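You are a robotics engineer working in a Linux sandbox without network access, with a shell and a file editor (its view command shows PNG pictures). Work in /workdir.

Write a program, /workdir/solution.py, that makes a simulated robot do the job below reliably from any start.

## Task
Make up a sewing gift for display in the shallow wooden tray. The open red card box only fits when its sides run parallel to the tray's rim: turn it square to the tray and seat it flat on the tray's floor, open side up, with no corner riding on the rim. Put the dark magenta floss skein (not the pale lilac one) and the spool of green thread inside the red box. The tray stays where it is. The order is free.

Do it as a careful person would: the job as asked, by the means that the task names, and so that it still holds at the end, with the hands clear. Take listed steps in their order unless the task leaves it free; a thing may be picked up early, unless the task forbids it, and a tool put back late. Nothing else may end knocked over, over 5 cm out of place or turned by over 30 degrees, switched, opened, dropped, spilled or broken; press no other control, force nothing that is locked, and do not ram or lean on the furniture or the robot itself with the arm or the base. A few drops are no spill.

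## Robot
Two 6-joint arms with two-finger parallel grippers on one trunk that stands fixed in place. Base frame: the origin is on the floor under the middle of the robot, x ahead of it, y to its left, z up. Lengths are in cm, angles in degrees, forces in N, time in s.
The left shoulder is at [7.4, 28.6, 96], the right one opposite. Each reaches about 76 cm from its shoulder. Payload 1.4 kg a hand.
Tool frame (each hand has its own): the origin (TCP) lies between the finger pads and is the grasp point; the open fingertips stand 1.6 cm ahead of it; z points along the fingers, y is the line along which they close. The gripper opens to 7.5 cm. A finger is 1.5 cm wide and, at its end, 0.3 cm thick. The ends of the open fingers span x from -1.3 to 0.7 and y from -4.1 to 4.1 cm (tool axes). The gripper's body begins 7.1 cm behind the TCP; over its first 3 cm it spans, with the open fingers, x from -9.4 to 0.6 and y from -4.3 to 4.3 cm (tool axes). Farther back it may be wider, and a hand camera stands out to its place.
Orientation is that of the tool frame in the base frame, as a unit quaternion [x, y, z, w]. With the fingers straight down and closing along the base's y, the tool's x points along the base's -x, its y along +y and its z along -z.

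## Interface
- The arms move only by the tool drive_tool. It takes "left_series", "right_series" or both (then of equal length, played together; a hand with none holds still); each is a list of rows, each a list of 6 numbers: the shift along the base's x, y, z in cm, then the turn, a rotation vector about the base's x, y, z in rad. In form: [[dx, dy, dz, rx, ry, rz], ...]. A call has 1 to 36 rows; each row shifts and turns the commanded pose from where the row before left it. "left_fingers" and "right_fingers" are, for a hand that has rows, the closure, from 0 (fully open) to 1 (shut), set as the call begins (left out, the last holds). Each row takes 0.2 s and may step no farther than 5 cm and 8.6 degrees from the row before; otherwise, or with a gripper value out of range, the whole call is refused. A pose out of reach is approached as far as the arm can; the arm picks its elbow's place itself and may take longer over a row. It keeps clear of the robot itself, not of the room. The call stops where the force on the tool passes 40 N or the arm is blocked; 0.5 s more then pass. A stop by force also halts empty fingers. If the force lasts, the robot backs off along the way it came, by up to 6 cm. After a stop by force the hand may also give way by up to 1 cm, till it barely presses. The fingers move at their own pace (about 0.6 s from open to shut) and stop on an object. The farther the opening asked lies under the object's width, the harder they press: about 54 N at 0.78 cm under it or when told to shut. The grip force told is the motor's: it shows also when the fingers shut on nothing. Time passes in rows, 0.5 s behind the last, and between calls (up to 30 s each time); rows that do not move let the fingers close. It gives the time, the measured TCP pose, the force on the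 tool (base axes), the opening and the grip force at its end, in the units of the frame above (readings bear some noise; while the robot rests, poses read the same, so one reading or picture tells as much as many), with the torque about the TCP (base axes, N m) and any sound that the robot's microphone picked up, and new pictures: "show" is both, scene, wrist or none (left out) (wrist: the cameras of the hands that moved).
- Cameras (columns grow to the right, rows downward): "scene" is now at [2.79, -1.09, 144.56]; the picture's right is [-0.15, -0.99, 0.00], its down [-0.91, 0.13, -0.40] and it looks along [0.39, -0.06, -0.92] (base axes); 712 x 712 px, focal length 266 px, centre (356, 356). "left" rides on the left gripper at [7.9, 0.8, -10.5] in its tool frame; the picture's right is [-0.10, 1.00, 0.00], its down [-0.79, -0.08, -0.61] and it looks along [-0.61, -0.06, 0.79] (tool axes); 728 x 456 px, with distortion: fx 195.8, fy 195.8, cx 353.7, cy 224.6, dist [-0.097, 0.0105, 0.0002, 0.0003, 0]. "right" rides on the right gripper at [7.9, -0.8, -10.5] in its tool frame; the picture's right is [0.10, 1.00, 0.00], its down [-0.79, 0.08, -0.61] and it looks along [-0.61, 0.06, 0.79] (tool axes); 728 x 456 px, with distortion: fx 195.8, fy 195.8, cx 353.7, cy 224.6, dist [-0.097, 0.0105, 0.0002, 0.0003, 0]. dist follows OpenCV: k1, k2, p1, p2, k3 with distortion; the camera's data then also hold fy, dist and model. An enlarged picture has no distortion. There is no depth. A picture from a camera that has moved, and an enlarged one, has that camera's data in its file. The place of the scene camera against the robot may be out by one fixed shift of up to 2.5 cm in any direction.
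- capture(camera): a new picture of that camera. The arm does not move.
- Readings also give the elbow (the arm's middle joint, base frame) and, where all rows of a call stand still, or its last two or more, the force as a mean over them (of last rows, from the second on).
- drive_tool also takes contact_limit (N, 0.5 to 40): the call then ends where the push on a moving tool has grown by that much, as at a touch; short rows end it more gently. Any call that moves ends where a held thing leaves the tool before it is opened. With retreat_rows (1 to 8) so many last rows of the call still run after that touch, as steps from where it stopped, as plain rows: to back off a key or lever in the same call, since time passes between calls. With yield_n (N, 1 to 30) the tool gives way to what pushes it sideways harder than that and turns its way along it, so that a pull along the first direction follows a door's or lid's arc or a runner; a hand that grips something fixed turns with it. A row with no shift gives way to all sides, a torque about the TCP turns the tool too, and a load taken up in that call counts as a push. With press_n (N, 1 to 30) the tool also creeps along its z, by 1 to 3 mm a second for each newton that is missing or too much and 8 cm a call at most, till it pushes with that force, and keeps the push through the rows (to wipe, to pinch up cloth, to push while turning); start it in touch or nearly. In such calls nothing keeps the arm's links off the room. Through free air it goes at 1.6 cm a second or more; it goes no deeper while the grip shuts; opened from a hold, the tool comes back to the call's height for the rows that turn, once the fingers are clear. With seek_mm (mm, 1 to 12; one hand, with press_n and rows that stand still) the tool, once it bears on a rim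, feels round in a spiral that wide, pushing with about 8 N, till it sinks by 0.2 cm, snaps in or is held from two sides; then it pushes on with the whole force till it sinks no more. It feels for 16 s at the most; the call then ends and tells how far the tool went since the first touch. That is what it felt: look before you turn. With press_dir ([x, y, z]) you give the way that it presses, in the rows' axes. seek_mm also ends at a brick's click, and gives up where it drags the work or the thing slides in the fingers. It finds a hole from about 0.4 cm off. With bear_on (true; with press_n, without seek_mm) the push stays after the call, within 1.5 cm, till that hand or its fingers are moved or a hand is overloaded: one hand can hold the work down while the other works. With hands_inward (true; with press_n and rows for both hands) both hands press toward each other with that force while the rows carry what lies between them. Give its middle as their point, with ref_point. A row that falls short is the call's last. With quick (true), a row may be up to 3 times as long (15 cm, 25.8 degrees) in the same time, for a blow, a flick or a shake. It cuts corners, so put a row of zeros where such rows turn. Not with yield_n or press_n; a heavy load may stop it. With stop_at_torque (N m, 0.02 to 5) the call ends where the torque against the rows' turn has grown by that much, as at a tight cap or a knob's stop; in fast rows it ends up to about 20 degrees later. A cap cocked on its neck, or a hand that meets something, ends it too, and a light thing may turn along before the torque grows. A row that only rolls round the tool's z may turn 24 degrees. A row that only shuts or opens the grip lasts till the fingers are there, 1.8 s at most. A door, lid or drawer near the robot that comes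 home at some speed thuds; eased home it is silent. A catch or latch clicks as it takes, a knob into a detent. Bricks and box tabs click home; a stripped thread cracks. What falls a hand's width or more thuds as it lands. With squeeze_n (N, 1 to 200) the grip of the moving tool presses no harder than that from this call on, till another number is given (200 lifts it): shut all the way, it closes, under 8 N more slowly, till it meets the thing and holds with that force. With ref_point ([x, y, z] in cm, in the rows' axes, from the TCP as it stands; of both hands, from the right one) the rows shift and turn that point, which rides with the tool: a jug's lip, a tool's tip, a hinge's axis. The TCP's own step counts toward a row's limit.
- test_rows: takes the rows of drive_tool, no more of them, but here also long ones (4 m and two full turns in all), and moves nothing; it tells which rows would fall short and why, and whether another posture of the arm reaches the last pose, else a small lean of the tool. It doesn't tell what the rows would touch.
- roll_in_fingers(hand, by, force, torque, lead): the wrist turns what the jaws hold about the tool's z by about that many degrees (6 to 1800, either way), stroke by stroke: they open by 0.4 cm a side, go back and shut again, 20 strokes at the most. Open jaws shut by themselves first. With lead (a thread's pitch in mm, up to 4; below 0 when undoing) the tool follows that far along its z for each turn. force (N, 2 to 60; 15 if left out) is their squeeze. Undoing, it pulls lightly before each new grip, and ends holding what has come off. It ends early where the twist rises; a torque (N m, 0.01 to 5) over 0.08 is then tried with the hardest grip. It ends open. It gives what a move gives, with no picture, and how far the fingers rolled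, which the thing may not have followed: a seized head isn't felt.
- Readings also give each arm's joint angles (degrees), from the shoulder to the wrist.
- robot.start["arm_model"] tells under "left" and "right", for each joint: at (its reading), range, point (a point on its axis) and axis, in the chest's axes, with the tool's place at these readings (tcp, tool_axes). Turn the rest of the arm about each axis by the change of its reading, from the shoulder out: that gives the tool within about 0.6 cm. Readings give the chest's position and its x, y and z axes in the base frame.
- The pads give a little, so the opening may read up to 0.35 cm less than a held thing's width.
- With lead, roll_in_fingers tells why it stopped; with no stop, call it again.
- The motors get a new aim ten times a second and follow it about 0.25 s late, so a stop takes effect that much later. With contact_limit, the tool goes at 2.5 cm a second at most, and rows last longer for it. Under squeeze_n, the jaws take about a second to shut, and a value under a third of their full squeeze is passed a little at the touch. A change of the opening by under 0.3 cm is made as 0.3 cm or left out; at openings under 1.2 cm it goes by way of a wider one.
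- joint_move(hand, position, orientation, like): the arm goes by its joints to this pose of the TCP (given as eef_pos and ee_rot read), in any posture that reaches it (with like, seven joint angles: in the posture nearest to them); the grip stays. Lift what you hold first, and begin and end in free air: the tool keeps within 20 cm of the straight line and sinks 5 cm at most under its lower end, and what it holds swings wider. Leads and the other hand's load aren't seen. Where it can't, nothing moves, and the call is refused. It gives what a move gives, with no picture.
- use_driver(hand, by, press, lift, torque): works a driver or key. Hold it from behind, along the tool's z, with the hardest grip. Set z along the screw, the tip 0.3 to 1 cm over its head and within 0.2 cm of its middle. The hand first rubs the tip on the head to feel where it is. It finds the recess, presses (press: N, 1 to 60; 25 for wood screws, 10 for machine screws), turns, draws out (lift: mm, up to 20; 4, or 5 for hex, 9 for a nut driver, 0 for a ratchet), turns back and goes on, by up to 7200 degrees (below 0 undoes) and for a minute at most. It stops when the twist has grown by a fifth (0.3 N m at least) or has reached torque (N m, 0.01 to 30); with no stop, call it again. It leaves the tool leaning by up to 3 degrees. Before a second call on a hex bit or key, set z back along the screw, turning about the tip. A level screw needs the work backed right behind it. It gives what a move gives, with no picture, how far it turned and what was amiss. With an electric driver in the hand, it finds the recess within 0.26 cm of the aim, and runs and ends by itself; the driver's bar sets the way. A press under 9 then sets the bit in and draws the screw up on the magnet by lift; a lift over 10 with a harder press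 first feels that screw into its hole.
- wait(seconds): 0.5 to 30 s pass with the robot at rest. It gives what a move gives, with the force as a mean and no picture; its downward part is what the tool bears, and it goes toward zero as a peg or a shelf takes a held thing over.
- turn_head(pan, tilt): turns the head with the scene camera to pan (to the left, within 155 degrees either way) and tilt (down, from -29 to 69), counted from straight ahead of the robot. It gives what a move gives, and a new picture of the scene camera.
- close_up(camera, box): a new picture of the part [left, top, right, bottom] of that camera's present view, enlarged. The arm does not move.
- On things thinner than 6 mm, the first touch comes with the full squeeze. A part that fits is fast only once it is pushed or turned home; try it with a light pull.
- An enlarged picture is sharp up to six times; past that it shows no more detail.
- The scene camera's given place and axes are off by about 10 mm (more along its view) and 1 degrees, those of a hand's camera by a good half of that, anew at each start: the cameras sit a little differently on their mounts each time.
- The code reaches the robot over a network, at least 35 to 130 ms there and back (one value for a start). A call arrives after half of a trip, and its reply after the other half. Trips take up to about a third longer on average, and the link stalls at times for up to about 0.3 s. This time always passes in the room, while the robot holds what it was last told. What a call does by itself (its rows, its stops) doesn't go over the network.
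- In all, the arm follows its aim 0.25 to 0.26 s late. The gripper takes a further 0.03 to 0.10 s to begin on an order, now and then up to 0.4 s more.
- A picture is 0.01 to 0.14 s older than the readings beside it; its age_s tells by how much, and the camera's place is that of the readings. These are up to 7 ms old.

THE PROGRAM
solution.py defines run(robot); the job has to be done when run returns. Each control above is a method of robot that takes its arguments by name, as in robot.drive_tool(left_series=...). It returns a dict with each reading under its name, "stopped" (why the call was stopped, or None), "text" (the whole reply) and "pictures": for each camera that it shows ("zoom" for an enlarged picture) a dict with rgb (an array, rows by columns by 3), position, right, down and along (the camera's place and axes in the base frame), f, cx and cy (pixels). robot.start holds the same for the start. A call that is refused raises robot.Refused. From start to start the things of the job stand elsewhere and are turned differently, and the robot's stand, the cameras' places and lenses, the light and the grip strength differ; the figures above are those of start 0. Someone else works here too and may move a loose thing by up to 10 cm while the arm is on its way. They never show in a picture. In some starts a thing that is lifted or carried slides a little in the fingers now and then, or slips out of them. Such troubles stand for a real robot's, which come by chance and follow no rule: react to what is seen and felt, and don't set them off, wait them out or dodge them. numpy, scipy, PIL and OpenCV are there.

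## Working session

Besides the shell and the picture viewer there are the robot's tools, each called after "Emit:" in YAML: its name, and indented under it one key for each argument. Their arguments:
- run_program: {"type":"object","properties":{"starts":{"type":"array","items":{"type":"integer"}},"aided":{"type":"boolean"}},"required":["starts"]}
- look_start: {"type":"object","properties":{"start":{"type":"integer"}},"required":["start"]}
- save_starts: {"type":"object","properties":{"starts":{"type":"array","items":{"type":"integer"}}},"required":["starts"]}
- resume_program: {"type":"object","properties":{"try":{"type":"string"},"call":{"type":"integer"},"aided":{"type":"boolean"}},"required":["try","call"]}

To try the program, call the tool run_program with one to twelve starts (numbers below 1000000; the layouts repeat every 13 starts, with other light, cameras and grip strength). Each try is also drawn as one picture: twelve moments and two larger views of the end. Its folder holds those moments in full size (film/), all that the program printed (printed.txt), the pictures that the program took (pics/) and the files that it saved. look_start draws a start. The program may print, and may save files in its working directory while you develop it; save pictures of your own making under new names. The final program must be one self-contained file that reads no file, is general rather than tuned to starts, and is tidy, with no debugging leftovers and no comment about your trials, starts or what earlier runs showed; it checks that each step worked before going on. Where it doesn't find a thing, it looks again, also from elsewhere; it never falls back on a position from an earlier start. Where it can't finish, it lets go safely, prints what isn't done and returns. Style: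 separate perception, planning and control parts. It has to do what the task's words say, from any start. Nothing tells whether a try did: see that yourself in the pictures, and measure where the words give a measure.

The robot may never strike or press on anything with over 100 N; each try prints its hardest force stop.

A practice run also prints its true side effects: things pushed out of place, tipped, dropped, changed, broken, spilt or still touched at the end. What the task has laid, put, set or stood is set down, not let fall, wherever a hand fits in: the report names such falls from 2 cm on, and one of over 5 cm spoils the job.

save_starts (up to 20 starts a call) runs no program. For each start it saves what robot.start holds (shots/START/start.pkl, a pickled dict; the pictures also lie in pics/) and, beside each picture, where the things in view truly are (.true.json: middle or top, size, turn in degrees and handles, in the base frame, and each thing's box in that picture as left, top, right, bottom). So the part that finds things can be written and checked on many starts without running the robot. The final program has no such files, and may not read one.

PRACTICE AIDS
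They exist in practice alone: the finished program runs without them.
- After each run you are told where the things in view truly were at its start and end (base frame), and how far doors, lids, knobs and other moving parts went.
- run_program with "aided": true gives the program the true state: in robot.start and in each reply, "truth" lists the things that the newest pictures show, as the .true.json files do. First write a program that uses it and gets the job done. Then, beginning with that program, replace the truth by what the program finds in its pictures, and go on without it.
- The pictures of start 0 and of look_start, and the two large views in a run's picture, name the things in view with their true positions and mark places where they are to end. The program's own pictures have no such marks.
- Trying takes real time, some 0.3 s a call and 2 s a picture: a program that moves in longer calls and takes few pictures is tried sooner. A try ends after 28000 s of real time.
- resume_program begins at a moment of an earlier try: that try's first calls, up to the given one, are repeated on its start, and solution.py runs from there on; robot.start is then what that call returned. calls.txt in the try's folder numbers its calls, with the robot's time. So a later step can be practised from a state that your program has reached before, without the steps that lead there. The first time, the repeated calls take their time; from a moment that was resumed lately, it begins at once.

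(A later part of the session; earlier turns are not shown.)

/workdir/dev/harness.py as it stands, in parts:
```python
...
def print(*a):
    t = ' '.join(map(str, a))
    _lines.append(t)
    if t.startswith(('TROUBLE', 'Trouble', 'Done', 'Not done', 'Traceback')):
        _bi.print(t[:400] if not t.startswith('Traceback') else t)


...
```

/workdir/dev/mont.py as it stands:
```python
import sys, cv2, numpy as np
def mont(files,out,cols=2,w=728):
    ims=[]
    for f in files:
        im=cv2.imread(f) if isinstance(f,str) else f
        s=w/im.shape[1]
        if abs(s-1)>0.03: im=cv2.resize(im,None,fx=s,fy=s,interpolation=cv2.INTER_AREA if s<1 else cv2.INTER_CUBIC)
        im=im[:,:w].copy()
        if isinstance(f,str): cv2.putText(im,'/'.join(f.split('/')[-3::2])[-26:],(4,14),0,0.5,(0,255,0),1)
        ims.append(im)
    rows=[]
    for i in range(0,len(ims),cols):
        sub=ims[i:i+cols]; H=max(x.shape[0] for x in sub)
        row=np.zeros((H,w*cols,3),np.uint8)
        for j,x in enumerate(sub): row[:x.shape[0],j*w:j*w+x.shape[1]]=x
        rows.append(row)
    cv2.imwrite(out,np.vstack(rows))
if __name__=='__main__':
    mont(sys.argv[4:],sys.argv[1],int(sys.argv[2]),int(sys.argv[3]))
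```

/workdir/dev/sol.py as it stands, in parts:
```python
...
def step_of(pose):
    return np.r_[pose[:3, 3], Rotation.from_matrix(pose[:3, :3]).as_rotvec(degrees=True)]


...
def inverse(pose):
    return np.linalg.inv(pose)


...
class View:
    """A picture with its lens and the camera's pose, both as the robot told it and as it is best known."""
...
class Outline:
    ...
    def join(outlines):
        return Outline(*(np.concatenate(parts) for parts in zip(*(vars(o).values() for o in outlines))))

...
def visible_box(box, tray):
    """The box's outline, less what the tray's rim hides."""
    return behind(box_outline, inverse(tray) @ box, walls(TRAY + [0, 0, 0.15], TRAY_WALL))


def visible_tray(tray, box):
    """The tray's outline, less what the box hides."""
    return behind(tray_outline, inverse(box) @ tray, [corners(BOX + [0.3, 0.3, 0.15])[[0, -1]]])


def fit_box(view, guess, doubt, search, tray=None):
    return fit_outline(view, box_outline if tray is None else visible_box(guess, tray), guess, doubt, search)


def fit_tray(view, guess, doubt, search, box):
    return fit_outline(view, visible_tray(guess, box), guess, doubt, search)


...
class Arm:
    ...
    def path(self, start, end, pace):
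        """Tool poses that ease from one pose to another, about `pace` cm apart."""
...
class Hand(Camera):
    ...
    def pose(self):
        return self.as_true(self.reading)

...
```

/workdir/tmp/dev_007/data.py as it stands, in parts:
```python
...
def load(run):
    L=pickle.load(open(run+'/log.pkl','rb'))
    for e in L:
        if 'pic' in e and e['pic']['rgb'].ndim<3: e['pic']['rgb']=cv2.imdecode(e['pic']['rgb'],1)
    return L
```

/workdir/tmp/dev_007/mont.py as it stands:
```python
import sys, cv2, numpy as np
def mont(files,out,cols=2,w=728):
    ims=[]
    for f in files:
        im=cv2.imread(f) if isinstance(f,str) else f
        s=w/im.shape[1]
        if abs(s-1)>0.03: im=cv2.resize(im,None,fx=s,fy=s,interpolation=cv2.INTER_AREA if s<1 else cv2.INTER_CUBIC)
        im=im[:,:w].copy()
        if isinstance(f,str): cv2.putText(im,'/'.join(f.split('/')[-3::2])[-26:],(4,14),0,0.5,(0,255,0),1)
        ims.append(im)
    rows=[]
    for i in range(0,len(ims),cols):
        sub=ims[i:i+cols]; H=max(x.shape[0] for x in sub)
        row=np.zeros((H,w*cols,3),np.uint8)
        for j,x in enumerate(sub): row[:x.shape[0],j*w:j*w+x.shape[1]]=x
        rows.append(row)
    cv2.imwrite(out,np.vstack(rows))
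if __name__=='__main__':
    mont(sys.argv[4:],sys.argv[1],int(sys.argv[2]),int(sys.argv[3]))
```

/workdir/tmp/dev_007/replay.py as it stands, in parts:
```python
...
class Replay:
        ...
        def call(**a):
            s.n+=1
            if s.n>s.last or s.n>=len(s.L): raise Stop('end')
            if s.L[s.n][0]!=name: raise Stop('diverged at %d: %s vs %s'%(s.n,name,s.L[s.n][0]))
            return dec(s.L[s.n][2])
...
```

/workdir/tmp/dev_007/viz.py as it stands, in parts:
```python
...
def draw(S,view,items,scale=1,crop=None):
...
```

View /workdir/tmp/a.png

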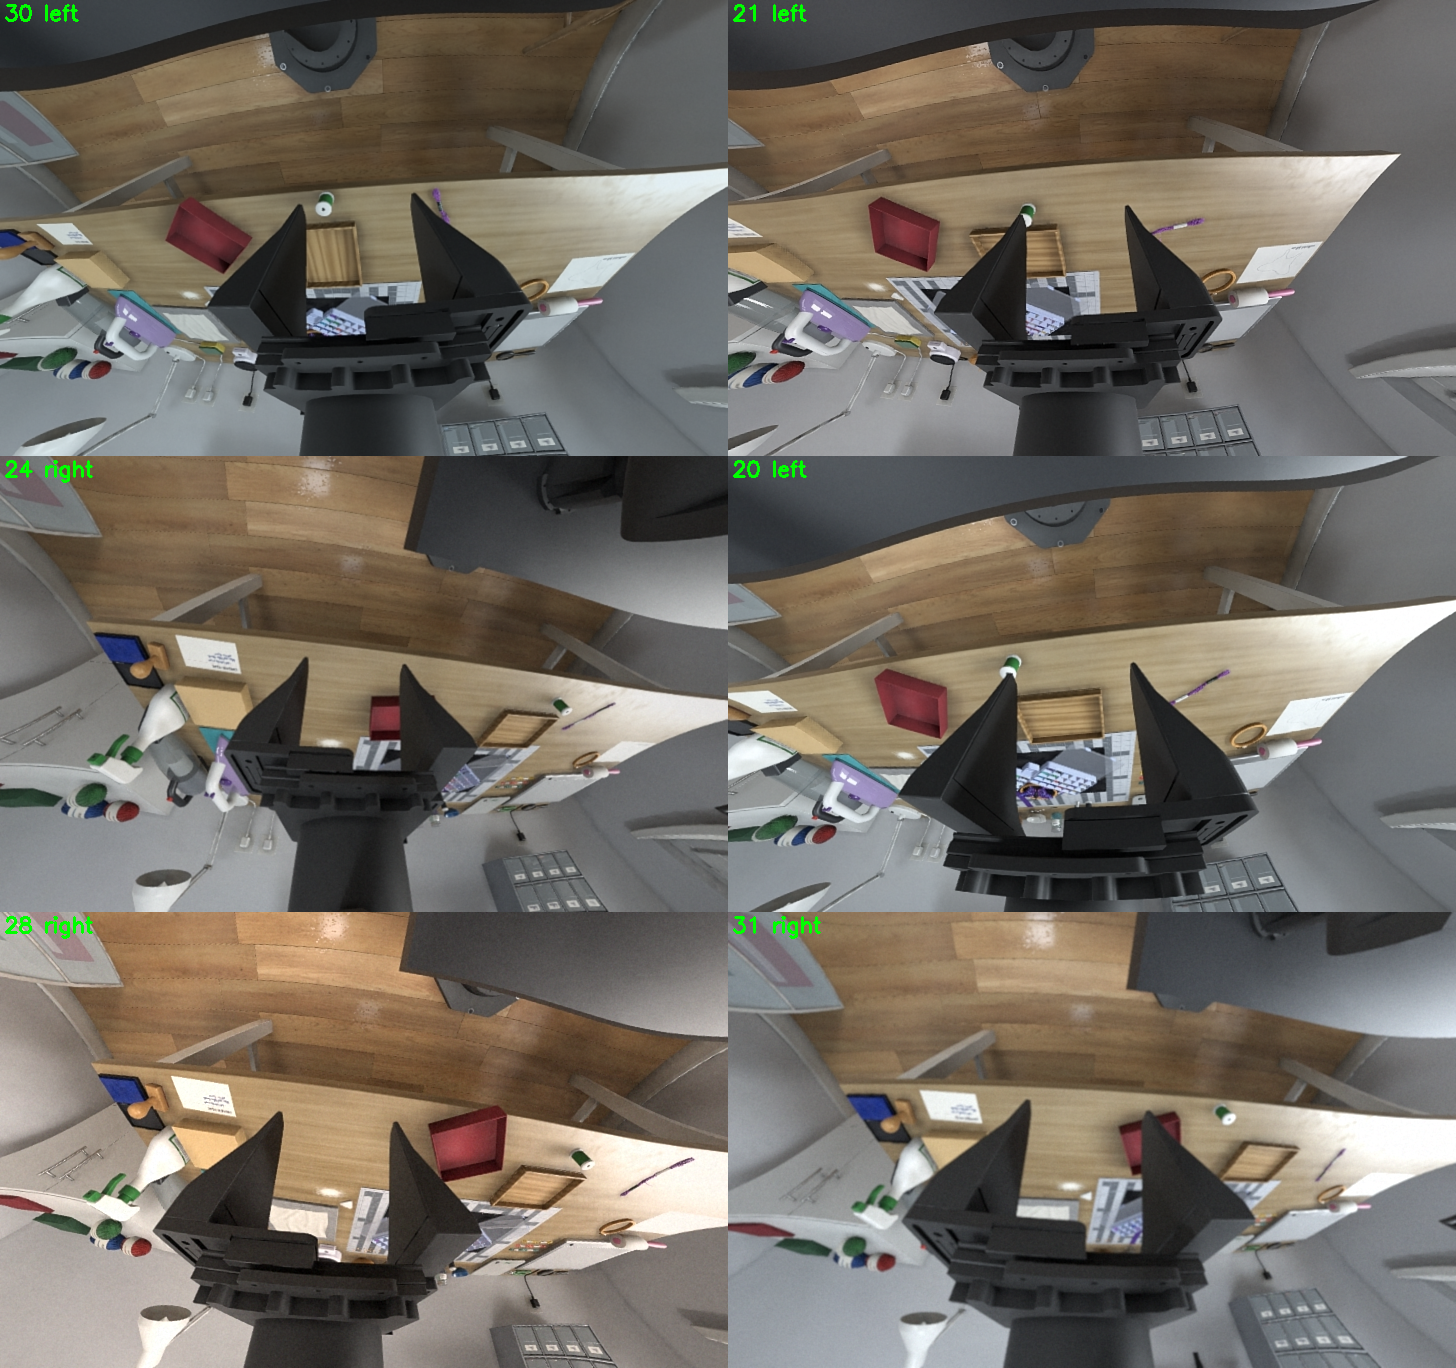

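```bash
cd /workdir; sed -n '/#31 /,/#56 /p' runs/009_start29/trace.txt | cut -c1-150; echo; grep "^errors\|^scene\|^plan" runs/009_start31/trace.txt | cut -c1-150|head -4;  sed -n '/#33 /,/#90 /p' runs/009_start31/trace.txt | grep -v capture | cut -c1-150; cat > dev/tr.py <<'E'
# truth of box in tray over a range of calls
import sys,pickle,numpy as np
np.set_printoptions(precision=2,suppress=True)
L=pickle.load(open(sys.argv[1]+'/log.pkl','rb')); last=None
for n in range(int(sys.argv[2]),int(sys.argv[3])):
    T={t['name']:t for t in L[n][2].get('truth',[]) if 'centre' in t}
    s=' '.join('%s %s y%s t%s'%(k.split()[-1],T[k]['centre'],T[k]['yaw'],T[k]['tilt']) for k in sorted(T) if k.split()[-1] in sys.argv[4:])
    if s!=last: print(n,s)
    last=s
E
python3 dev/tr.py runs/009_start31 33 86 box tray
```

```text
      #31 capture right
      #32 t55 r d[0. 0. 0.] r[0. 0. 0.] -> [ 47.2  -39.15  78.68] F[ 0.8 -0.6  1.5] w0.06 
      #33 t60 r d[0.   0.   6.88] r[-0. -0. -0.] -> [ 47.19 -39.16  85.48] F[ 0.8 -0.3 -2.4] w0.06 
      #34 capture right
   held box [  -0.9     7.49    3.58  109.71 -111.11  -29.29] at [ 48.18 -31.4   82.1    0.06  -0.05 -80.74]
      #35 t66 r d[ 9.32 31.03  0.57] r[ -0.3  -1.4 -10.7] -> [56.8  -8.18 86.14] F[-1.  -0.8 -0.2] w0.06 
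      #36 capture right
   held box [  -0.89    7.5     3.57  109.5  -111.28  -28.95] at [ 59.72  -1.11  82.32   0.11   0.4  -90.43]
      #37 t69 r d[-0.94  0.42 -3.27] r[-0.4 -9.2 -0.2] -> [55.64 -7.83 82.91] F[ 5.2  1.5 -1.1] w0.06 
      #38 t71 r d[ 0.22  0.07 -0.04] r[-0.1 -0.4 -0.1] -> [55.91 -7.67 82.99] F[-3.2 -2.3 -0.1] w0.06 
      #39 t72 r d[-0.05 -0.09 -0.12] r[ 0.2  0.4 -0.1] -> [55.97 -7.75 82.87] F[-1.1 -0.2  1. ] w0.06 
      #40 capture right
   held box [  -0.82    7.44    3.51  109.75 -110.94  -29.49] at [ 59.2   -0.75  79.52   7.05  -6.75 -90.6 ]
      #41 t75 r d[-0.07 -0.2  -2.16] r[-0.2 -0.2 -0.2] -> [55.66 -8.15 80.64] F[ 2.9  2.4 -0.6] w0.06 
      #42 t76 r d[0.24 0.2  0.07] r[ 0.5 -0.3  0.4] -> [55.95 -8.03 80.45] F[-1.7 -0.7  0. ] w0.06 
      #43 t78 r d[-0.05  0.08  0.26] r[-0.2 -0.3 -0.1] -> [55.86 -7.89 80.76] F[ 1.7  0.3 -1.3] w0.06 
      #44 capture right
   held box [  -0.85    7.5     3.56  109.07 -111.48  -28.83] at [ 59.21  -0.87  77.34   7.28  -7.59 -90.23]
      #45 t80 r d[-0.81  0.17 -0.01] r[ 0.2  0.4 -0. ] -> [55.18 -7.7  80.97] F[ 5.2  1.3 -1.3] w0.06 
      #46 t82 r d[-0.13 -0.02 -0.22] r[-0.2  0.2 -0.3] -> [54.97 -7.77 80.58] F[-3.2 -2.5  0.5] w0.06 
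      #47 t83 r d[0.08 0.05 0.17] r[-0.1 -0.3  0.1] -> [55.07 -7.71 80.75] F[ 0.4 -0.2 -0.6] w0.06 
      #48 capture right
   held box [  -0.87    7.58    3.63  108.6  -111.75  -28.49] at [ 58.47  -0.61  77.29   7.21  -6.86 -89.86]
      #49 t86 r d[-0.15 -0.07 -0.22] r[-0.1  2.9 -0.6] -> [55.08 -7.79 80.55] F[-3.7 -1.2 -0.2] w0.06 
      #50 t87 r d[-0.16  0.01 -0.02] r[-0.3  0.7 -0.1] -> [54.97 -7.67 80.54] F[-4.4 -3.2  0.2] w0.06 
      #51 t88 r d[-0.05 -0.11 -0.01] r[0.1 0.4 0. ] -> [55.03 -7.82 80.63] F[-3.8 -2.1  0.2] w0.06 
      #52 capture right
      #53 capture right
   still holds True
      #54 t92 r d[0.   0.   4.35] r[-0. -0. -0.] -> [54.85 -7.92 84.46] F[-3.9 -2.7 -3.4] w0.06 
      #55 t97 r d[ -7.65 -31.23   0.52] r[ 0.6  6.5 11.6] -> [ 47.17 -38.81  85.59] F[-2.3  1.9 -1.8] w0.06 
      #56 t102 r d[ 0.03 -0.34 -6.21] r[-1.  -0.1  0.1] -> [ 47.15 -39.25  79.34] F[ 0.4 -0.1  0.9] w0.06 

scene 79.50 tray[54.65  2.51 79.5   0.    0.   87.17] box[ 48.48 -32.3   79.5    0.     0.    22.19] skein[56.16 35.19 79.5   0.    0.   13.3 ] spool[
plan box right 0.7 [ -7.42   2.55   2.81 113.44 113.44 -25.15]
errors right [ 1.41 -2.12  3.18] [-1.88 -0.55  2.79] cam [-1.32 -0.26  0.25]
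plan box right 0.7 [ -7.42   2.55   2.81 113.44 113.44 -25.15]
      #34 t55 r d[0. 0. 0.] r[0. 0. 0.] -> [ 39.08 -30.97  79.13] F[-0.8 -0.3  1.5] w0.04 
      #35 t59 r d[0.   0.   6.88] r[-0.  0. -0.] -> [ 39.04 -30.93  86.12] F[-0.3 -0.4 -2.4] w0.04 
   held box [  -1.14    7.59    3.52 -114.28 -113.23   26.2 ] at [ 48.58 -32.11  86.46   0.09  -0.42  23.27]
      #37 t65 r d[11.83 27.89  0.31] r[-0.1  1.  63.2] -> [51.1  -3.32 86.34] F[-6.  -5.  -0.7] w0.04 
   held box [  -1.1     7.54    3.52 -114.39 -112.87   26.36] at [55.94  2.09 86.28 -0.22  0.07 86.7 ]
      #39 t68 r d[-1.09  0.93 -3.13] r[-0.3 -8.9  0.8] -> [50.01 -2.48 83.24] F[ 6.5  4.9 -1.6] w0.04 
      #40 t70 r d[ 0.    0.09 -0.03] r[ 0.3 -0.6 -0.3] -> [49.97 -2.43 83.25] F[ 3.8  3.7 -0.8] w0.04 
   held box [  -1.09    7.55    3.52 -114.3  -112.9    26.14] at [55.07  3.05 83.69 -7.35 -7.13 87.52]
      #42 t72 r d[ 0.05 -0.01 -2.16] r[ 0.   0.3 -0.4] -> [50.19 -2.45 81.15] F[-0.1 -0.4  1.2] w0.04 
      #43 t74 r d[-0.17  0.01 -0.06] r[0.2 0.  0.1] -> [50.   -2.27 81.03] F[ 4.   2.8 -0.9] w0.04 
      #44 t76 r d[ 0.02 -0.17  0.06] r[ 0.  0. -0.] -> [50.02 -2.54 80.92] F[ 3.8  3.8 -0.8] w0.04 
   held box [  -1.05    7.32    3.15 -112.24 -114.09   22.87] at [54.91  2.69 81.6  -9.   -5.83 84.78]
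      #46 t78 r d[ 0.01 -0.01 -0.26] r[1.7 0.6 2.3] -> [49.91 -2.54 80.72] F[ 5.   4.6 -1.9] w0.04 
      #47 t79 r d[ 0.12 -0.01 -0.06] r[-0.  -0.1  0.1] -> [49.91 -2.51 80.54] F[-2.4 -1.3  0. ] w0.04 
      #48 t80 r d[ 0.12 -0.04  0.12] r[-0.3 -0.1 -0. ] -> [50.01 -2.76 80.6 ] F[-3.9 -2.  -0.8] w0.04 
   held box [  -1.04    7.28    3.11 -111.88 -114.27   22.31] at [54.58  2.59 81.45 -7.85 -6.42 86.52]
      #50 t82 r d[ 0.01  0.18 -0.33] r[0.9 3.2 0.5] -> [50.2  -2.26 80.61] F[-4.8 -3.7  0.5] w0.04 
      #51 t84 r d[-0.18 -0.32 -0.34] r[-0.5  0.5 -0. ] -> [50.24 -2.29 80.57] F[0.2 2.2 1.8] w0.04 
      #52 t85 r d[-0.22 -0.29 -0.3 ] r[-0.4  0.7 -0.4] -> [50.27 -2.31 80.55] F[0.9 2.9 3.4] w0.04 
   held box [  -1.04    7.47    3.44 -113.8  -112.93   25.83] at [54.88  3.31 81.19 -2.69 -6.28 89.16]
      #54 t87 r d[-0.51 -0.38 -0.13] r[-2.1  2.8 -2. ] -> [50.21 -2.37 80.81] F[-0.1  0.   2.1] w0.04 
      #55 t89 r d[-0.45 -0.32 -0.39] r[-1.   1.1 -0.3] -> [50.16 -2.41 80.81] F[-2.6 -3.7  2. ] w0.04 
      #56 t90 r d[-0.4  -0.28 -0.39] r[-0.4  0.9  0.2] -> [50.17 -2.49 80.77] F[1.8 2.7 3.4] w0.04 
   held box [  -1.06    7.49    3.41 -113.91 -113.04   25.51] at [54.95  2.98 81.12 -2.93 -3.46 87.32]
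      #58 t93 r d[-0.39 -0.22 -0.5 ] r[-0.1  4.1  0. ] -> [50.23 -2.52 81.11] F[-3.8 -1.3  4.2] w0.04 
   held box [  -1.14    7.5     3.49 -114.35 -112.97   26.05] at [55.    2.97 81.31 -0.64 -1.91 87.82]
      #60 t96 r d[0.  0.  2.5] r[-0.  0. -0.] -> [48.37 -4.01 81.31] F[-2.1 -0.9 -1. ] w0.04 
      #61 t98 r d[1.86 1.49 2.3 ] r[ 2.7 -5.5  0.5] -> [50.06 -2.73 83.32] F[ 2.5  1.4 -1.2] w0.04 
   held box [  -1.13    7.53    3.49 -114.33 -113.04   25.85] at [54.78  2.77 83.44 -0.33 -1.07 87.8 ]
      #63 t101 r d[-1.23  0.05 -0.19] r[-0.7 -8.1 -0.7] -> [48.58 -2.57 82.95] F[ 5.1  2.5 -1.4] w0.04 
      #64 t102 r d[ 0.25 -0.11  0.18] r[ 0.2 -0.5 -0.4] -> [48.86 -2.78 83.14] F[ 3.7  3.3 -1.7] w0.04 
   held box [  -1.13    7.55    3.52 -114.34 -113.04   25.98] at [54.08  2.66 83.58 -7.36 -7.01 86.74]
      #66 t105 r d[-0.04 -0.05 -2.09] r[ 0.2  0.2 -0.1] -> [48.87 -2.71 81.3 ] F[-0.2  1.3  2.7] w0.04 
      #67 t106 r d[-0.05 -0.12 -0.25] r[-0.3  0.2 -0.1] -> [48.59 -3.01 80.76] F[-3.7 -1.4  0.4] w0.04 
      #68 t108 r d[0.23 0.18 0.29] r[ 0.5 -0.5 -0. ] -> [49.25 -2.5  81.39] F[ 2.9  2.  -1.5] w0.04 
   held box [  -1.11    7.52    3.51 -114.44 -112.97   25.98] at [54.5   2.93 81.99 -6.95 -8.17 86.45]
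      #70 t110 r d[-1.11 -0.34 -0.32] r[-0.8  0.8 -0.1] -> [48.04 -3.16 80.81] F[ 3.5  2.6 -1.9] w0.04 
      #71 t112 r d[0.1  0.32 0.26] r[ 0.3 -0.5 -0.2] -> [48.01 -2.81 81.09] F[-0.9 -1.3 -2.1] w0.04 
      #72 t113 r d[ 0.13 -0.03 -0.02] r[ 0.2 -0.2  0. ] -> [48.29 -2.77 81.17] F[ 3.5  2.3 -0.4] w0.04 
   held box [  -1.06    7.46    3.39 -113.6  -113.36   24.87] at [53.45  2.56 81.74 -7.7  -6.88 85.35]
      #74 t115 r d[-0.14 -0.   -0.54] r[0.6 3.4 1.5] -> [48.07 -2.79 80.65] F[-3.8 -3.   0.4] w0.04 
      #75 t117 r d[ 0.08  0.02 -0.02] r[-0.   0.5  0.2] -> [48.2  -2.67 80.62] F[-4.2 -1.9  0.6] w0.04 
   held box [  -1.1     7.49    3.46 -114.04 -113.22   25.59] at [53.08  2.8  81.02 -4.15 -4.89 87.55]
      #77 t118 r d[ 0.03 -0.19 -0.21] r[-0.2  2.8 -0.6] -> [48.19 -2.9  80.47] F[-6.5 -4.5 -0.7] w0.04 
   held box [  -1.09    7.48    3.44 -114.03 -113.11   25.55] at [53.01  2.52 80.68 -2.54 -2.34 87.13]
      #79 t121 r d[ 0.35  0.03 -0.5 ] r[ 0.5  3.1 -0.1] -> [48.48 -2.81 79.91] F[-5.4 -4.6 -0.2] w0.04 
      #80 t123 r d[ 0.06 -0.06 -0.5 ] r[-0.3 -0.4 -0.2] -> [48.55 -2.82 79.75] F[-4.9 -2.9  1.6] w0.04 
      #81 t124 r d[-0.01 -0.05 -0.5 ] r[-0.1 -0.2  0.1] -> [48.67 -2.76 79.73] F[-2.  -0.9  4. ] w0.04 
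   held box [  -1.05    7.43    3.4  -113.45 -113.37   24.95] at [53.31  2.63 79.88 -0.11 -0.03 86.48]
      #83 t127 r d[0. 0. 0.] r[0. 0. 0.] -> [48.64 -2.73 79.78] F[ 0.8 -0.8  0.9] w1.26 
      #84 t130 r d[ 0.   -0.    8.95] r[-0.  0. -0.] -> [48.89 -2.65 88.05] F[-0.9 -1.  -2.2] w1.26 
      #85 t135 r d[-18.89 -40.35   9.95] r[ 4.1 -7.7 41.8] -> [ 29.84 -43.04  98.36] F[-0.9  3.  -2.2] w7.49 
      #87 close_up scene
      #88 close_up scene
scene 79.50 tray[53.33  2.26 79.5   0.    0.   86.84] box[53.33  2.61 80.01  0.13 -0.02 86.72] skein[56.23 35.2  79.5   0.    0.   13.35] spool[ 37.91
plan skein left 0.8 [ -0.55   0.     1.31  -0.   155.    -0.  ]
      #89 t141 l d[ 15.   -35.22   4.04] r[ 3.8  3.3 10.4] -> [ 44.9    7.76 102.13] F[-4.5  2.6 -2.9] w7.49 
33 tray [52.8, 4.2, 77.1] y-92.0 t0 box [47.0, -30.6, 77.7] y23.0 t0 box [75.1, -9.9, 77.3] y137.0 t0
34 tray [52.8, 4.2, 77.1] y-92.0 t0 box [47.1, -30.5, 77.8] y23.0 t0 box [75.1, -9.9, 77.3] y137.0 t0
35 tray [52.8, 4.2, 77.1] y-92.0 t0 box [47.0, -30.5, 84.7] y23.0 t0 box [75.1, -9.9, 77.3] y137.0 t0
37 tray [52.8, 4.2, 77.1] y-92.0 t0 box [54.3, 3.6, 84.6] y86.0 t1 box [75.1, -9.9, 77.3] y137.0 t0
39 tray [52.8, 4.2, 77.1] y-92.0 t0 box [53.2, 4.4, 81.8] y87.0 t8 box [75.1, -9.9, 77.3] y137.0 t0
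40 tray [52.8, 4.2, 77.1] y-92.0 t0 box [53.2, 4.5, 81.9] y87.0 t9 box [75.1, -9.9, 77.3] y137.0 t0
42 tray [52.8, 4.2, 77.1] y-92.0 t0 box [53.4, 4.6, 79.8] y87.0 t9 box [75.1, -9.9, 77.3] y137.0 t0
43 tray [52.8, 4.2, 77.1] y-92.0 t0 box [53.3, 4.6, 79.7] y87.0 t9 box [75.1, -9.9, 77.3] y137.0 t0
44 tray [52.8, 4.2, 77.1] y-92.0 t0 box [53.1, 4.5, 79.5] y87.0 t9 box [75.1, -9.9, 77.3] y137.0 t0
46 tray [52.8, 4.2, 77.1] y-92.0 t0 box [52.7, 4.7, 79.6] y89.0 t8 box [75.1, -9.9, 77.3] y137.0 t0
47 tray [52.8, 4.2, 77.1] y-92.0 t0 box [52.7, 4.8, 79.5] y89.0 t8 box [75.1, -9.9, 77.3] y137.0 t0
48 tray [52.8, 4.2, 77.1] y-92.0 t0 box [52.8, 4.5, 79.5] y89.0 t8 box [75.1, -9.9, 77.3] y137.0 t0
50 tray [52.8, 4.2, 77.1] y-92.0 t0 box [52.9, 5.0, 79.5] y90.0 t6 box [75.1, -9.9, 77.3] y137.0 t0
52 tray [52.8, 4.2, 77.1] y-92.0 t0 box [53.0, 5.0, 79.5] y90.0 t6 box [75.1, -9.9, 77.3] y137.0 t0
54 tray [52.8, 4.2, 77.1] y-92.0 t0 box [53.2, 4.8, 79.6] y88.0 t5 box [75.1, -9.9, 77.3] y137.0 t0
55 tray [52.8, 4.2, 77.1] y-92.0 t0 box [53.2, 4.7, 79.5] y88.0 t4 box [75.1, -9.9, 77.3] y137.0 t0
58 tray [52.8, 4.2, 77.1] y-92.0 t0 box [53.3, 4.7, 79.7] y88.0 t2 box [75.1, -9.9, 77.3] y137.0 t0
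60 tray [51.5, 3.9, 77.1] y-93.0 t0 box [51.2, 3.1, 79.1] y87.0 t5 box [75.1, -9.9, 77.3] y137.0 t0
61 tray [51.5, 3.9, 77.1] y-93.0 t0 box [53.1, 4.2, 81.7] y88.0 t1 box [75.1, -9.9, 77.3] y137.0 t0
63 tray [51.5, 3.9, 77.1] y-93.0 t0 box [51.8, 4.3, 81.6] y87.0 t8 box [75.1, -9.9, 77.3] y137.0 t0
64 tray [51.5, 3.9, 77.1] y-93.0 t0 box [52.0, 4.3, 81.8] y87.0 t9 box [75.1, -9.9, 77.3] y137.0 t0
66 tray [51.5, 3.9, 77.1] y-93.0 t0 box [52.1, 4.4, 80.1] y87.0 t9 box [75.1, -9.9, 77.3] y137.0 t0
67 tray [51.5, 3.9, 77.1] y-93.0 t0 box [51.7, 4.1, 79.4] y87.0 t9 box [75.1, -9.9, 77.3] y137.0 t0
68 tray [51.5, 3.9, 77.1] y-93.0 t0 box [52.4, 4.6, 80.2] y87.0 t10 box [75.1, -9.9, 77.3] y137.0 t0
70 tray [51.5, 3.9, 77.1] y-93.0 t0 box [51.4, 3.7, 79.4] y86.0 t8 box [75.1, -9.9, 77.3] y137.0 t0
71 tray [51.5, 3.9, 77.1] y-93.0 t0 box [51.4, 4.0, 79.7] y86.0 t9 box [75.1, -9.9, 77.3] y137.0 t0
72 tray [51.5, 3.9, 77.1] y-93.0 t0 box [51.5, 4.2, 79.9] y86.0 t9 box [75.1, -9.9, 77.3] y137.0 t0
74 tray [51.5, 3.9, 77.1] y-93.0 t0 box [51.1, 4.4, 79.4] y88.0 t6 box [75.1, -9.9, 77.3] y137.0 t0
75 tray [51.5, 3.9, 77.1] y-93.0 t0 box [51.2, 4.5, 79.3] y88.0 t6 box [75.1, -9.9, 77.3] y137.0 t0
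77 tray [51.5, 3.9, 77.1] y-93.0 t0 box [51.2, 4.2, 79.0] y87.0 t3 box [75.1, -9.9, 77.3] y137.0 t0
79 tray [51.5, 3.9, 77.1] y-93.0 t0 box [51.4, 4.3, 78.3] y87.0 t0 box [75.1, -9.9, 77.3] y137.0 t0
80 tray [51.5, 3.9, 77.1] y-93.0 t0 box [51.5, 4.3, 78.2] y87.0 t0 box [75.1, -9.9, 77.3] y137.0 t0
81 tray [51.5, 3.9, 77.1] y-93.0 t0 box [51.6, 4.3, 78.2] y87.0 t0 box [75.1, -9.9, 77.3] y137.0 t0
83 tray [51.5, 3.9, 77.1] y-93.0 t0 box [51.6, 4.3, 78.1] y87.0 t0 box [75.1, -9.9, 77.3] y137.0 t0
85 box [51.6, 4.3, 78.1] y87.0 t0
```

```bash
cd /workdir; cat > dev/t23.py <<'E'
# overlay of dataset fits: set cols width run:call[:kind]
import sys; sys.path.insert(0,'/workdir/dev')
from replay import *
import sol as S
D=[d for f in sys.argv[1].split(',') for d in pickle.load(open(f,'rb'))]; ims=[]
for a in sys.argv[4:]:
    st,n,*k=a.split(':')
    d=[d for d in D if d['run'].endswith('start'+st) and d['n']==int(n) and d['kind']==(k or ['box'])[0]][0]
    v=S.View({**d['pic'],'rgb':cv2.imdecode(d['pic']['rgb'],1)}); v.pose=d['pose']
    if d['kind']=='box':
        f=S.fit_box(v,d['guess'],d['doubt'],d['search'],d['other']); of=S.box_outline if d['other'] is None else S.visible_box(d['guess'],d['other'])
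    else:
        f=S.fit_tray(v,d['guess'],d['doubt'],d['search'],d['other']); of=S.visible_tray(d['guess'],d['other'])
    print(a,f.matched,f.share,S.step_of(S.inverse(d['guess'])@f.pose))
    ims.append(draw(S,v,[(of,f.pose,(0,255,0))],3,25))
mont(ims,'tmp/a.png',int(sys.argv[2]),int(sys.argv[3]))
E
(python3 dev/mkset.py tmp/setC.pkl runs/009_start{20,21,22,23,24,31} > tmp/A.txt 2>&1 & python3 dev/mkset.py tmp/setD.pkl runs/009_start{25,26,27,28,29,30} > tmp/B.txt 2>&1; wait); cat tmp/A.txt tmp/B.txt;  python3 dev/t23.py tmp/setC.pkl,tmp/setD.pkl 2 900 31:41 31:45 29:48 29:52
```

```text
runs/009_start20 ok 39
runs/009_start21 ok 78
runs/009_start22 ok 110
runs/009_start23 ok 142
runs/009_start24 ok 181
runs/009_start31 ok 227
runs/009_start25 ok 32
runs/009_start26 ok 64
runs/009_start27 ok 96
runs/009_start28 ok 158
runs/009_start29 ok 210
runs/009_start30 ok 260
31:41 96 0.9504950495049505 [ 0.01  0.01 -0.   -0.05  0.15 -0.09]
31:45 61 0.8472222222222222 [-0.23  0.2   0.31 -0.79  1.92 -2.07]
29:48 56 0.7671232876712328 [-0.07  0.05 -0.06  0.02  0.19  0.44]
29:52 49 0.6621621621621622 [-0.02  0.01 -0.04 -0.62  0.5   0.77]
```

View /workdir/tmp/a.png

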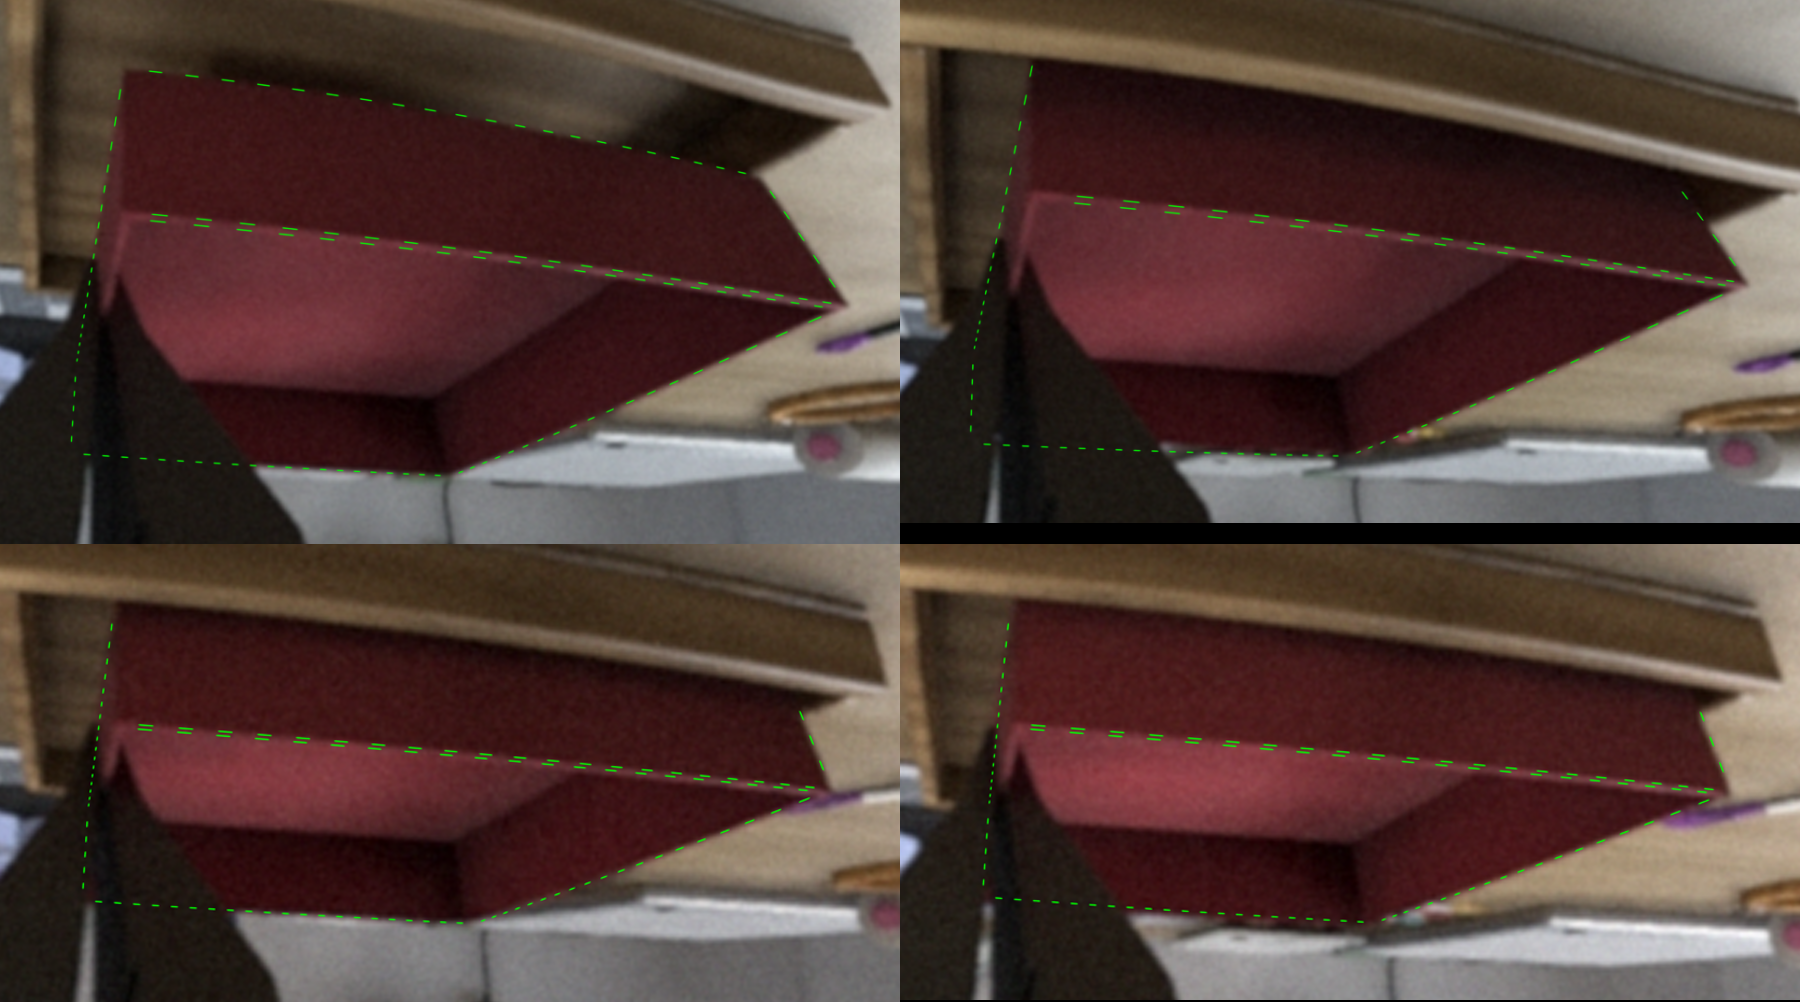

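```bash
cd /workdir; cat > dev/t24.py <<'E'
# chain the held-box fits through the datasets
import sys,collections; sys.path.insert(0,'/workdir/dev')
from replay import *
import sol as S
D=[d for f in sys.argv[1:] for d in pickle.load(open(f,'rb')) if d['caller']=='see_held' and d['search']==25]
rel=None
for d in D:
    v=S.View({**d['pic'],'rgb':cv2.imdecode(d['pic']['rgb'],1)}); v.pose=d['pose']
    guess=d['guess'] if d['up']=='bring' else v.pose@rel
    fs=[S.fit_box(v,guess,db,s,d['other']) for db,s in (([0.03,0.03,0.03,0.2,0.2,0.2],3),([0.7,1,1,8,4,3],25),([2,3,3,25,10,10],60))]
    if d['up']=='bring':
        rel=S.inverse(v.pose)@fs[1].pose; print(); print(d['run'][5:],end=' ')
        print('[%s]'%' '.join('%d'%f.matched for f in fs),end=' ')
    else:
        ch=[S.step_of(S.inverse(guess)@f.pose) for f in fs]
        print('%d/%.2f,%d(%.1f),%d(%.1f)'%(fs[0].matched,fs[0].share,fs[1].matched,np.linalg.norm(ch[1][3:]),fs[2].matched,np.linalg.norm(ch[2][3:])),end=' ')
E
python3 dev/t24.py tmp/setA.pkl tmp/setB.pkl > tmp/A.txt & python3 dev/t24.py tmp/setC.pkl tmp/setD.pkl > tmp/B.txt; wait; cat tmp/A.txt tmp/B.txt
```

```text
008_start1 [107 108 108] 113/0.97,113(0.1),113(0.1) 106/0.97,106(0.2),106(0.2) 100/0.97,100(0.3),100(0.3) 84/0.98,84(0.4),84(0.4) 85/0.97,85(0.4),85(0.4) 83/0.97,83(0.4),83(0.4) 87/0.96,88(0.3),88(0.3) 
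008_start2 [71 84 84] 103/0.94,103(0.3),103(0.3) 100/0.93,101(0.2),101(0.2) 76/0.84,77(0.7),77(0.7) 75/0.82,75(0.5),75(0.5) 79/0.90,80(0.4),80(0.5) 80/0.92,80(0.4),79(0.4) 80/0.94,82(0.4),82(0.5) 
008_start4 [102 99 99] 93/0.98,93(0.3),93(0.3) 87/0.99,87(0.1),87(0.1) 68/0.89,69(0.3),68(0.3) 72/0.92,73(0.2),72(0.3) 72/0.99,72(0.3),72(0.3) 67/0.97,66(0.3),66(0.3) 66/0.96,65(0.4),65(0.4) 
008_start5 [78 87 87] 104/0.98,104(0.3),104(0.3) 98/0.95,98(0.3),98(0.3) 73/0.92,76(0.5),77(0.8) 66/0.84,69(0.3),68(0.3) 77/0.94,79(0.5),79(0.5) 79/0.95,81(0.5),81(0.6) 76/0.95,78(0.4),80(0.4) 
008_start6 [73 100 99] 96/0.92,96(0.1),97(0.1) 87/0.81,87(0.2),86(0.2) 54/0.82,52(0.5),47(2.3) 50/0.81,49(1.2),52(3.5) 66/0.96,67(0.2),66(1.7) 63/0.89,64(0.2),65(0.3) 67/0.92,66(0.3),67(2.4) 
008_start8 [97 106 106] 110/0.98,109(0.0),110(0.1) 108/0.98,108(0.1),108(0.1) 103/0.95,103(0.2),103(0.2) 88/0.96,88(0.1),88(0.1) 87/0.96,87(0.1),87(0.1) 89/0.98,89(0.3),89(0.3) 87/0.99,87(0.2),87(0.2) 
008_start9 [66 69 69] 66/0.94,67(0.2),67(0.2) 70/1.00,70(0.2),69(0.2) 74/1.00,73(0.1),73(0.1) 72/0.97,71(0.1),71(0.1) 72/0.97,72(0.1),72(0.1) 71/0.96,71(0.2),71(0.2) 51/0.96,50(0.2),53(0.1) 
008_start10 [84 109 108] 105/1.00,104(0.1),104(0.1) 92/0.94,86(0.2),85(0.2) 60/0.87,62(1.3),63(1.4) 53/0.87,57(0.2),57(0.4) 61/0.90,61(0.4),61(0.4) 74/0.94,69(0.5),71(0.5) 66/0.92,63(0.4),63(0.5) 
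008_start11 [107 107 107] 111/1.00,111(0.0),111(0.0) 100/0.97,100(0.1),99(0.0) 83/0.95,83(0.1),83(0.1) 81/0.98,81(0.1),81(0.1) 90/0.99,91(0.1),91(0.1) 91/1.00,91(0.1),92(0.1) 85/0.97,82(0.4),82(0.4) 
008_start12 [109 109 109] 113/0.98,113(0.1),113(0.1) 103/0.94,106(0.1),106(0.1) 107/0.96,107(0.2),107(0.2) 90/0.99,90(0.3),90(0.3) 94/0.99,92(0.3),92(0.3) 92/1.00,93(0.2),93(0.2) 80/0.99,84(0.2),84(0.2) 
009_start20 [105 106 106] 102/0.92,104(0.3),103(0.3) 96/0.83,94(0.1),94(0.1) 90/0.78,89(0.1),89(0.2) 82/0.85,83(0.2),82(0.3) 82/0.90,82(0.3),82(0.3) 80/0.88,80(0.4),80(0.4) 77/0.91,77(0.3),77(0.3) 
009_start21 [71 101 100] 109/0.98,109(0.1),109(0.1) 99/0.94,100(0.1),100(0.1) 73/0.94,73(0.2),73(0.3) 70/0.91,70(0.1),71(0.1) 83/0.91,82(0.4),83(0.4) 85/0.96,85(0.2),85(0.2) 81/0.96,82(0.2),82(0.2) 
009_start22 [71 71 71] 70/0.97,70(0.1),70(0.1) 71/1.00,71(0.1),71(0.1) 74/0.97,74(0.1),73(0.0) 71/0.93,73(0.1),73(0.1) 71/0.96,71(0.0),71(0.0) 67/0.89,67(0.1),68(0.1) 56/0.75,57(0.2),56(0.2) 
009_start23 [108 108 108] 67/0.91,86(0.8),87(0.8) 85/0.93,87(0.8),87(0.8) 51/0.81,55(0.7),54(0.8) 50/0.83,56(0.8),55(0.8) 59/0.87,63(0.8),64(0.9) 60/0.90,63(0.9),62(0.9) 55/0.90,62(1.0),63(1.0) 
009_start24 [101 108 108] 108/0.97,105(0.1),105(0.1) 19/0.23,99(1.0),100(1.0) 15/0.21,85(1.0),85(1.0) 18/0.27,84(0.9),84(0.9) 17/0.22,87(1.0),87(1.0) 17/0.23,90(1.0),90(1.0) 20/0.29,85(0.9),85(0.9) 
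009_start31 [46 75 75] 100/0.98,100(0.2),100(0.2) 96/0.95,96(0.2),96(0.2) 67/0.91,61(3.0),60(3.2) 61/0.91,59(3.1),56(3.5) 66/0.90,67(0.3),66(0.3) 73/0.87,71(0.6),72(0.6) 96/0.93,97(0.2),97(0.2) 102/0.98,101(0.3),101(0.3) 96/0.96,96(0.3),96(0.3) 96/0.94,93(0.3),93(0.3) 70/0.93,63(1.2),64(1.3) 75/0.94,72(0.4),71(0.5) 74/0.94,72(0.6),74(0.6) 74/0.94,75(1.1),75(1.2) 
009_start25 [105 106 106] 109/0.98,109(0.1),109(0.1) 99/0.97,99(0.2),99(0.2) 97/0.96,96(0.1),96(0.1) 87/0.97,86(0.2),86(0.2) 86/0.96,87(0.3),87(0.2) 83/0.94,84(0.2),85(0.2) 82/0.98,82(0.3),82(0.3) 
009_start26 [104 104 104] 101/0.95,101(0.1),100(0.1) 99/0.85,98(0.0),98(0.0) 68/0.72,72(0.2),73(0.2) 72/0.73,74(0.1),73(0.1) 78/0.80,83(0.1),79(0.1) 78/0.81,83(0.3),87(0.4) 71/0.83,75(0.5),75(0.5) 
009_start27 [94 100 99] 110/0.95,110(0.1),110(0.2) 102/0.97,101(0.3),101(0.3) 79/0.93,76(0.2),76(0.2) 80/0.96,81(0.3),81(0.4) 79/0.96,77(0.1),76(0.1) 77/0.96,77(0.2),78(0.2) 79/0.95,80(0.3),81(0.3) 
009_start28 [56 87 87] 
009_start28 [51 81 82] 
009_start28 [20 84 84] 
009_start28 [82 91 92] 93/0.85,95(0.2),95(0.2) 99/0.89,97(0.1),97(0.1) 79/0.77,75(0.1),78(0.2) 87/0.86,87(0.1),87(0.1) 77/0.73,79(0.3),77(0.3) 64/0.74,70(0.8),43(21.9) 58/0.74,60(1.1),62(1.6) 
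009_start29 [93 84 84] 67/0.93,66(0.2),66(0.3) 79/0.81,79(0.2),80(0.2) 55/0.69,57(0.8),54(5.2) 55/0.71,57(0.9),52(4.8) 49/0.72,47(0.4),46(6.0) 
009_start29 [86 88 88] 74/0.91,75(0.2),74(0.2) 80/0.82,80(0.1),77(0.0) 62/0.75,61(0.1),63(0.5) 55/0.73,58(0.9),57(1.1) 48/0.71,46(0.1),49(2.5) 63/0.80,62(0.3),59(0.5) 58/0.79,62(0.1),58(1.2) 
009_start30 [83 110 110] 103/0.99,107(0.4),107(0.4) 97/0.96,98(0.2),98(0.2) 82/0.94,81(0.4),81(0.4) 78/0.95,80(0.4),79(0.4) 80/0.95,80(0.5),80(0.5) 78/0.95,78(0.5),79(0.5) 76/0.97,76(0.5),76(0.5) 
```

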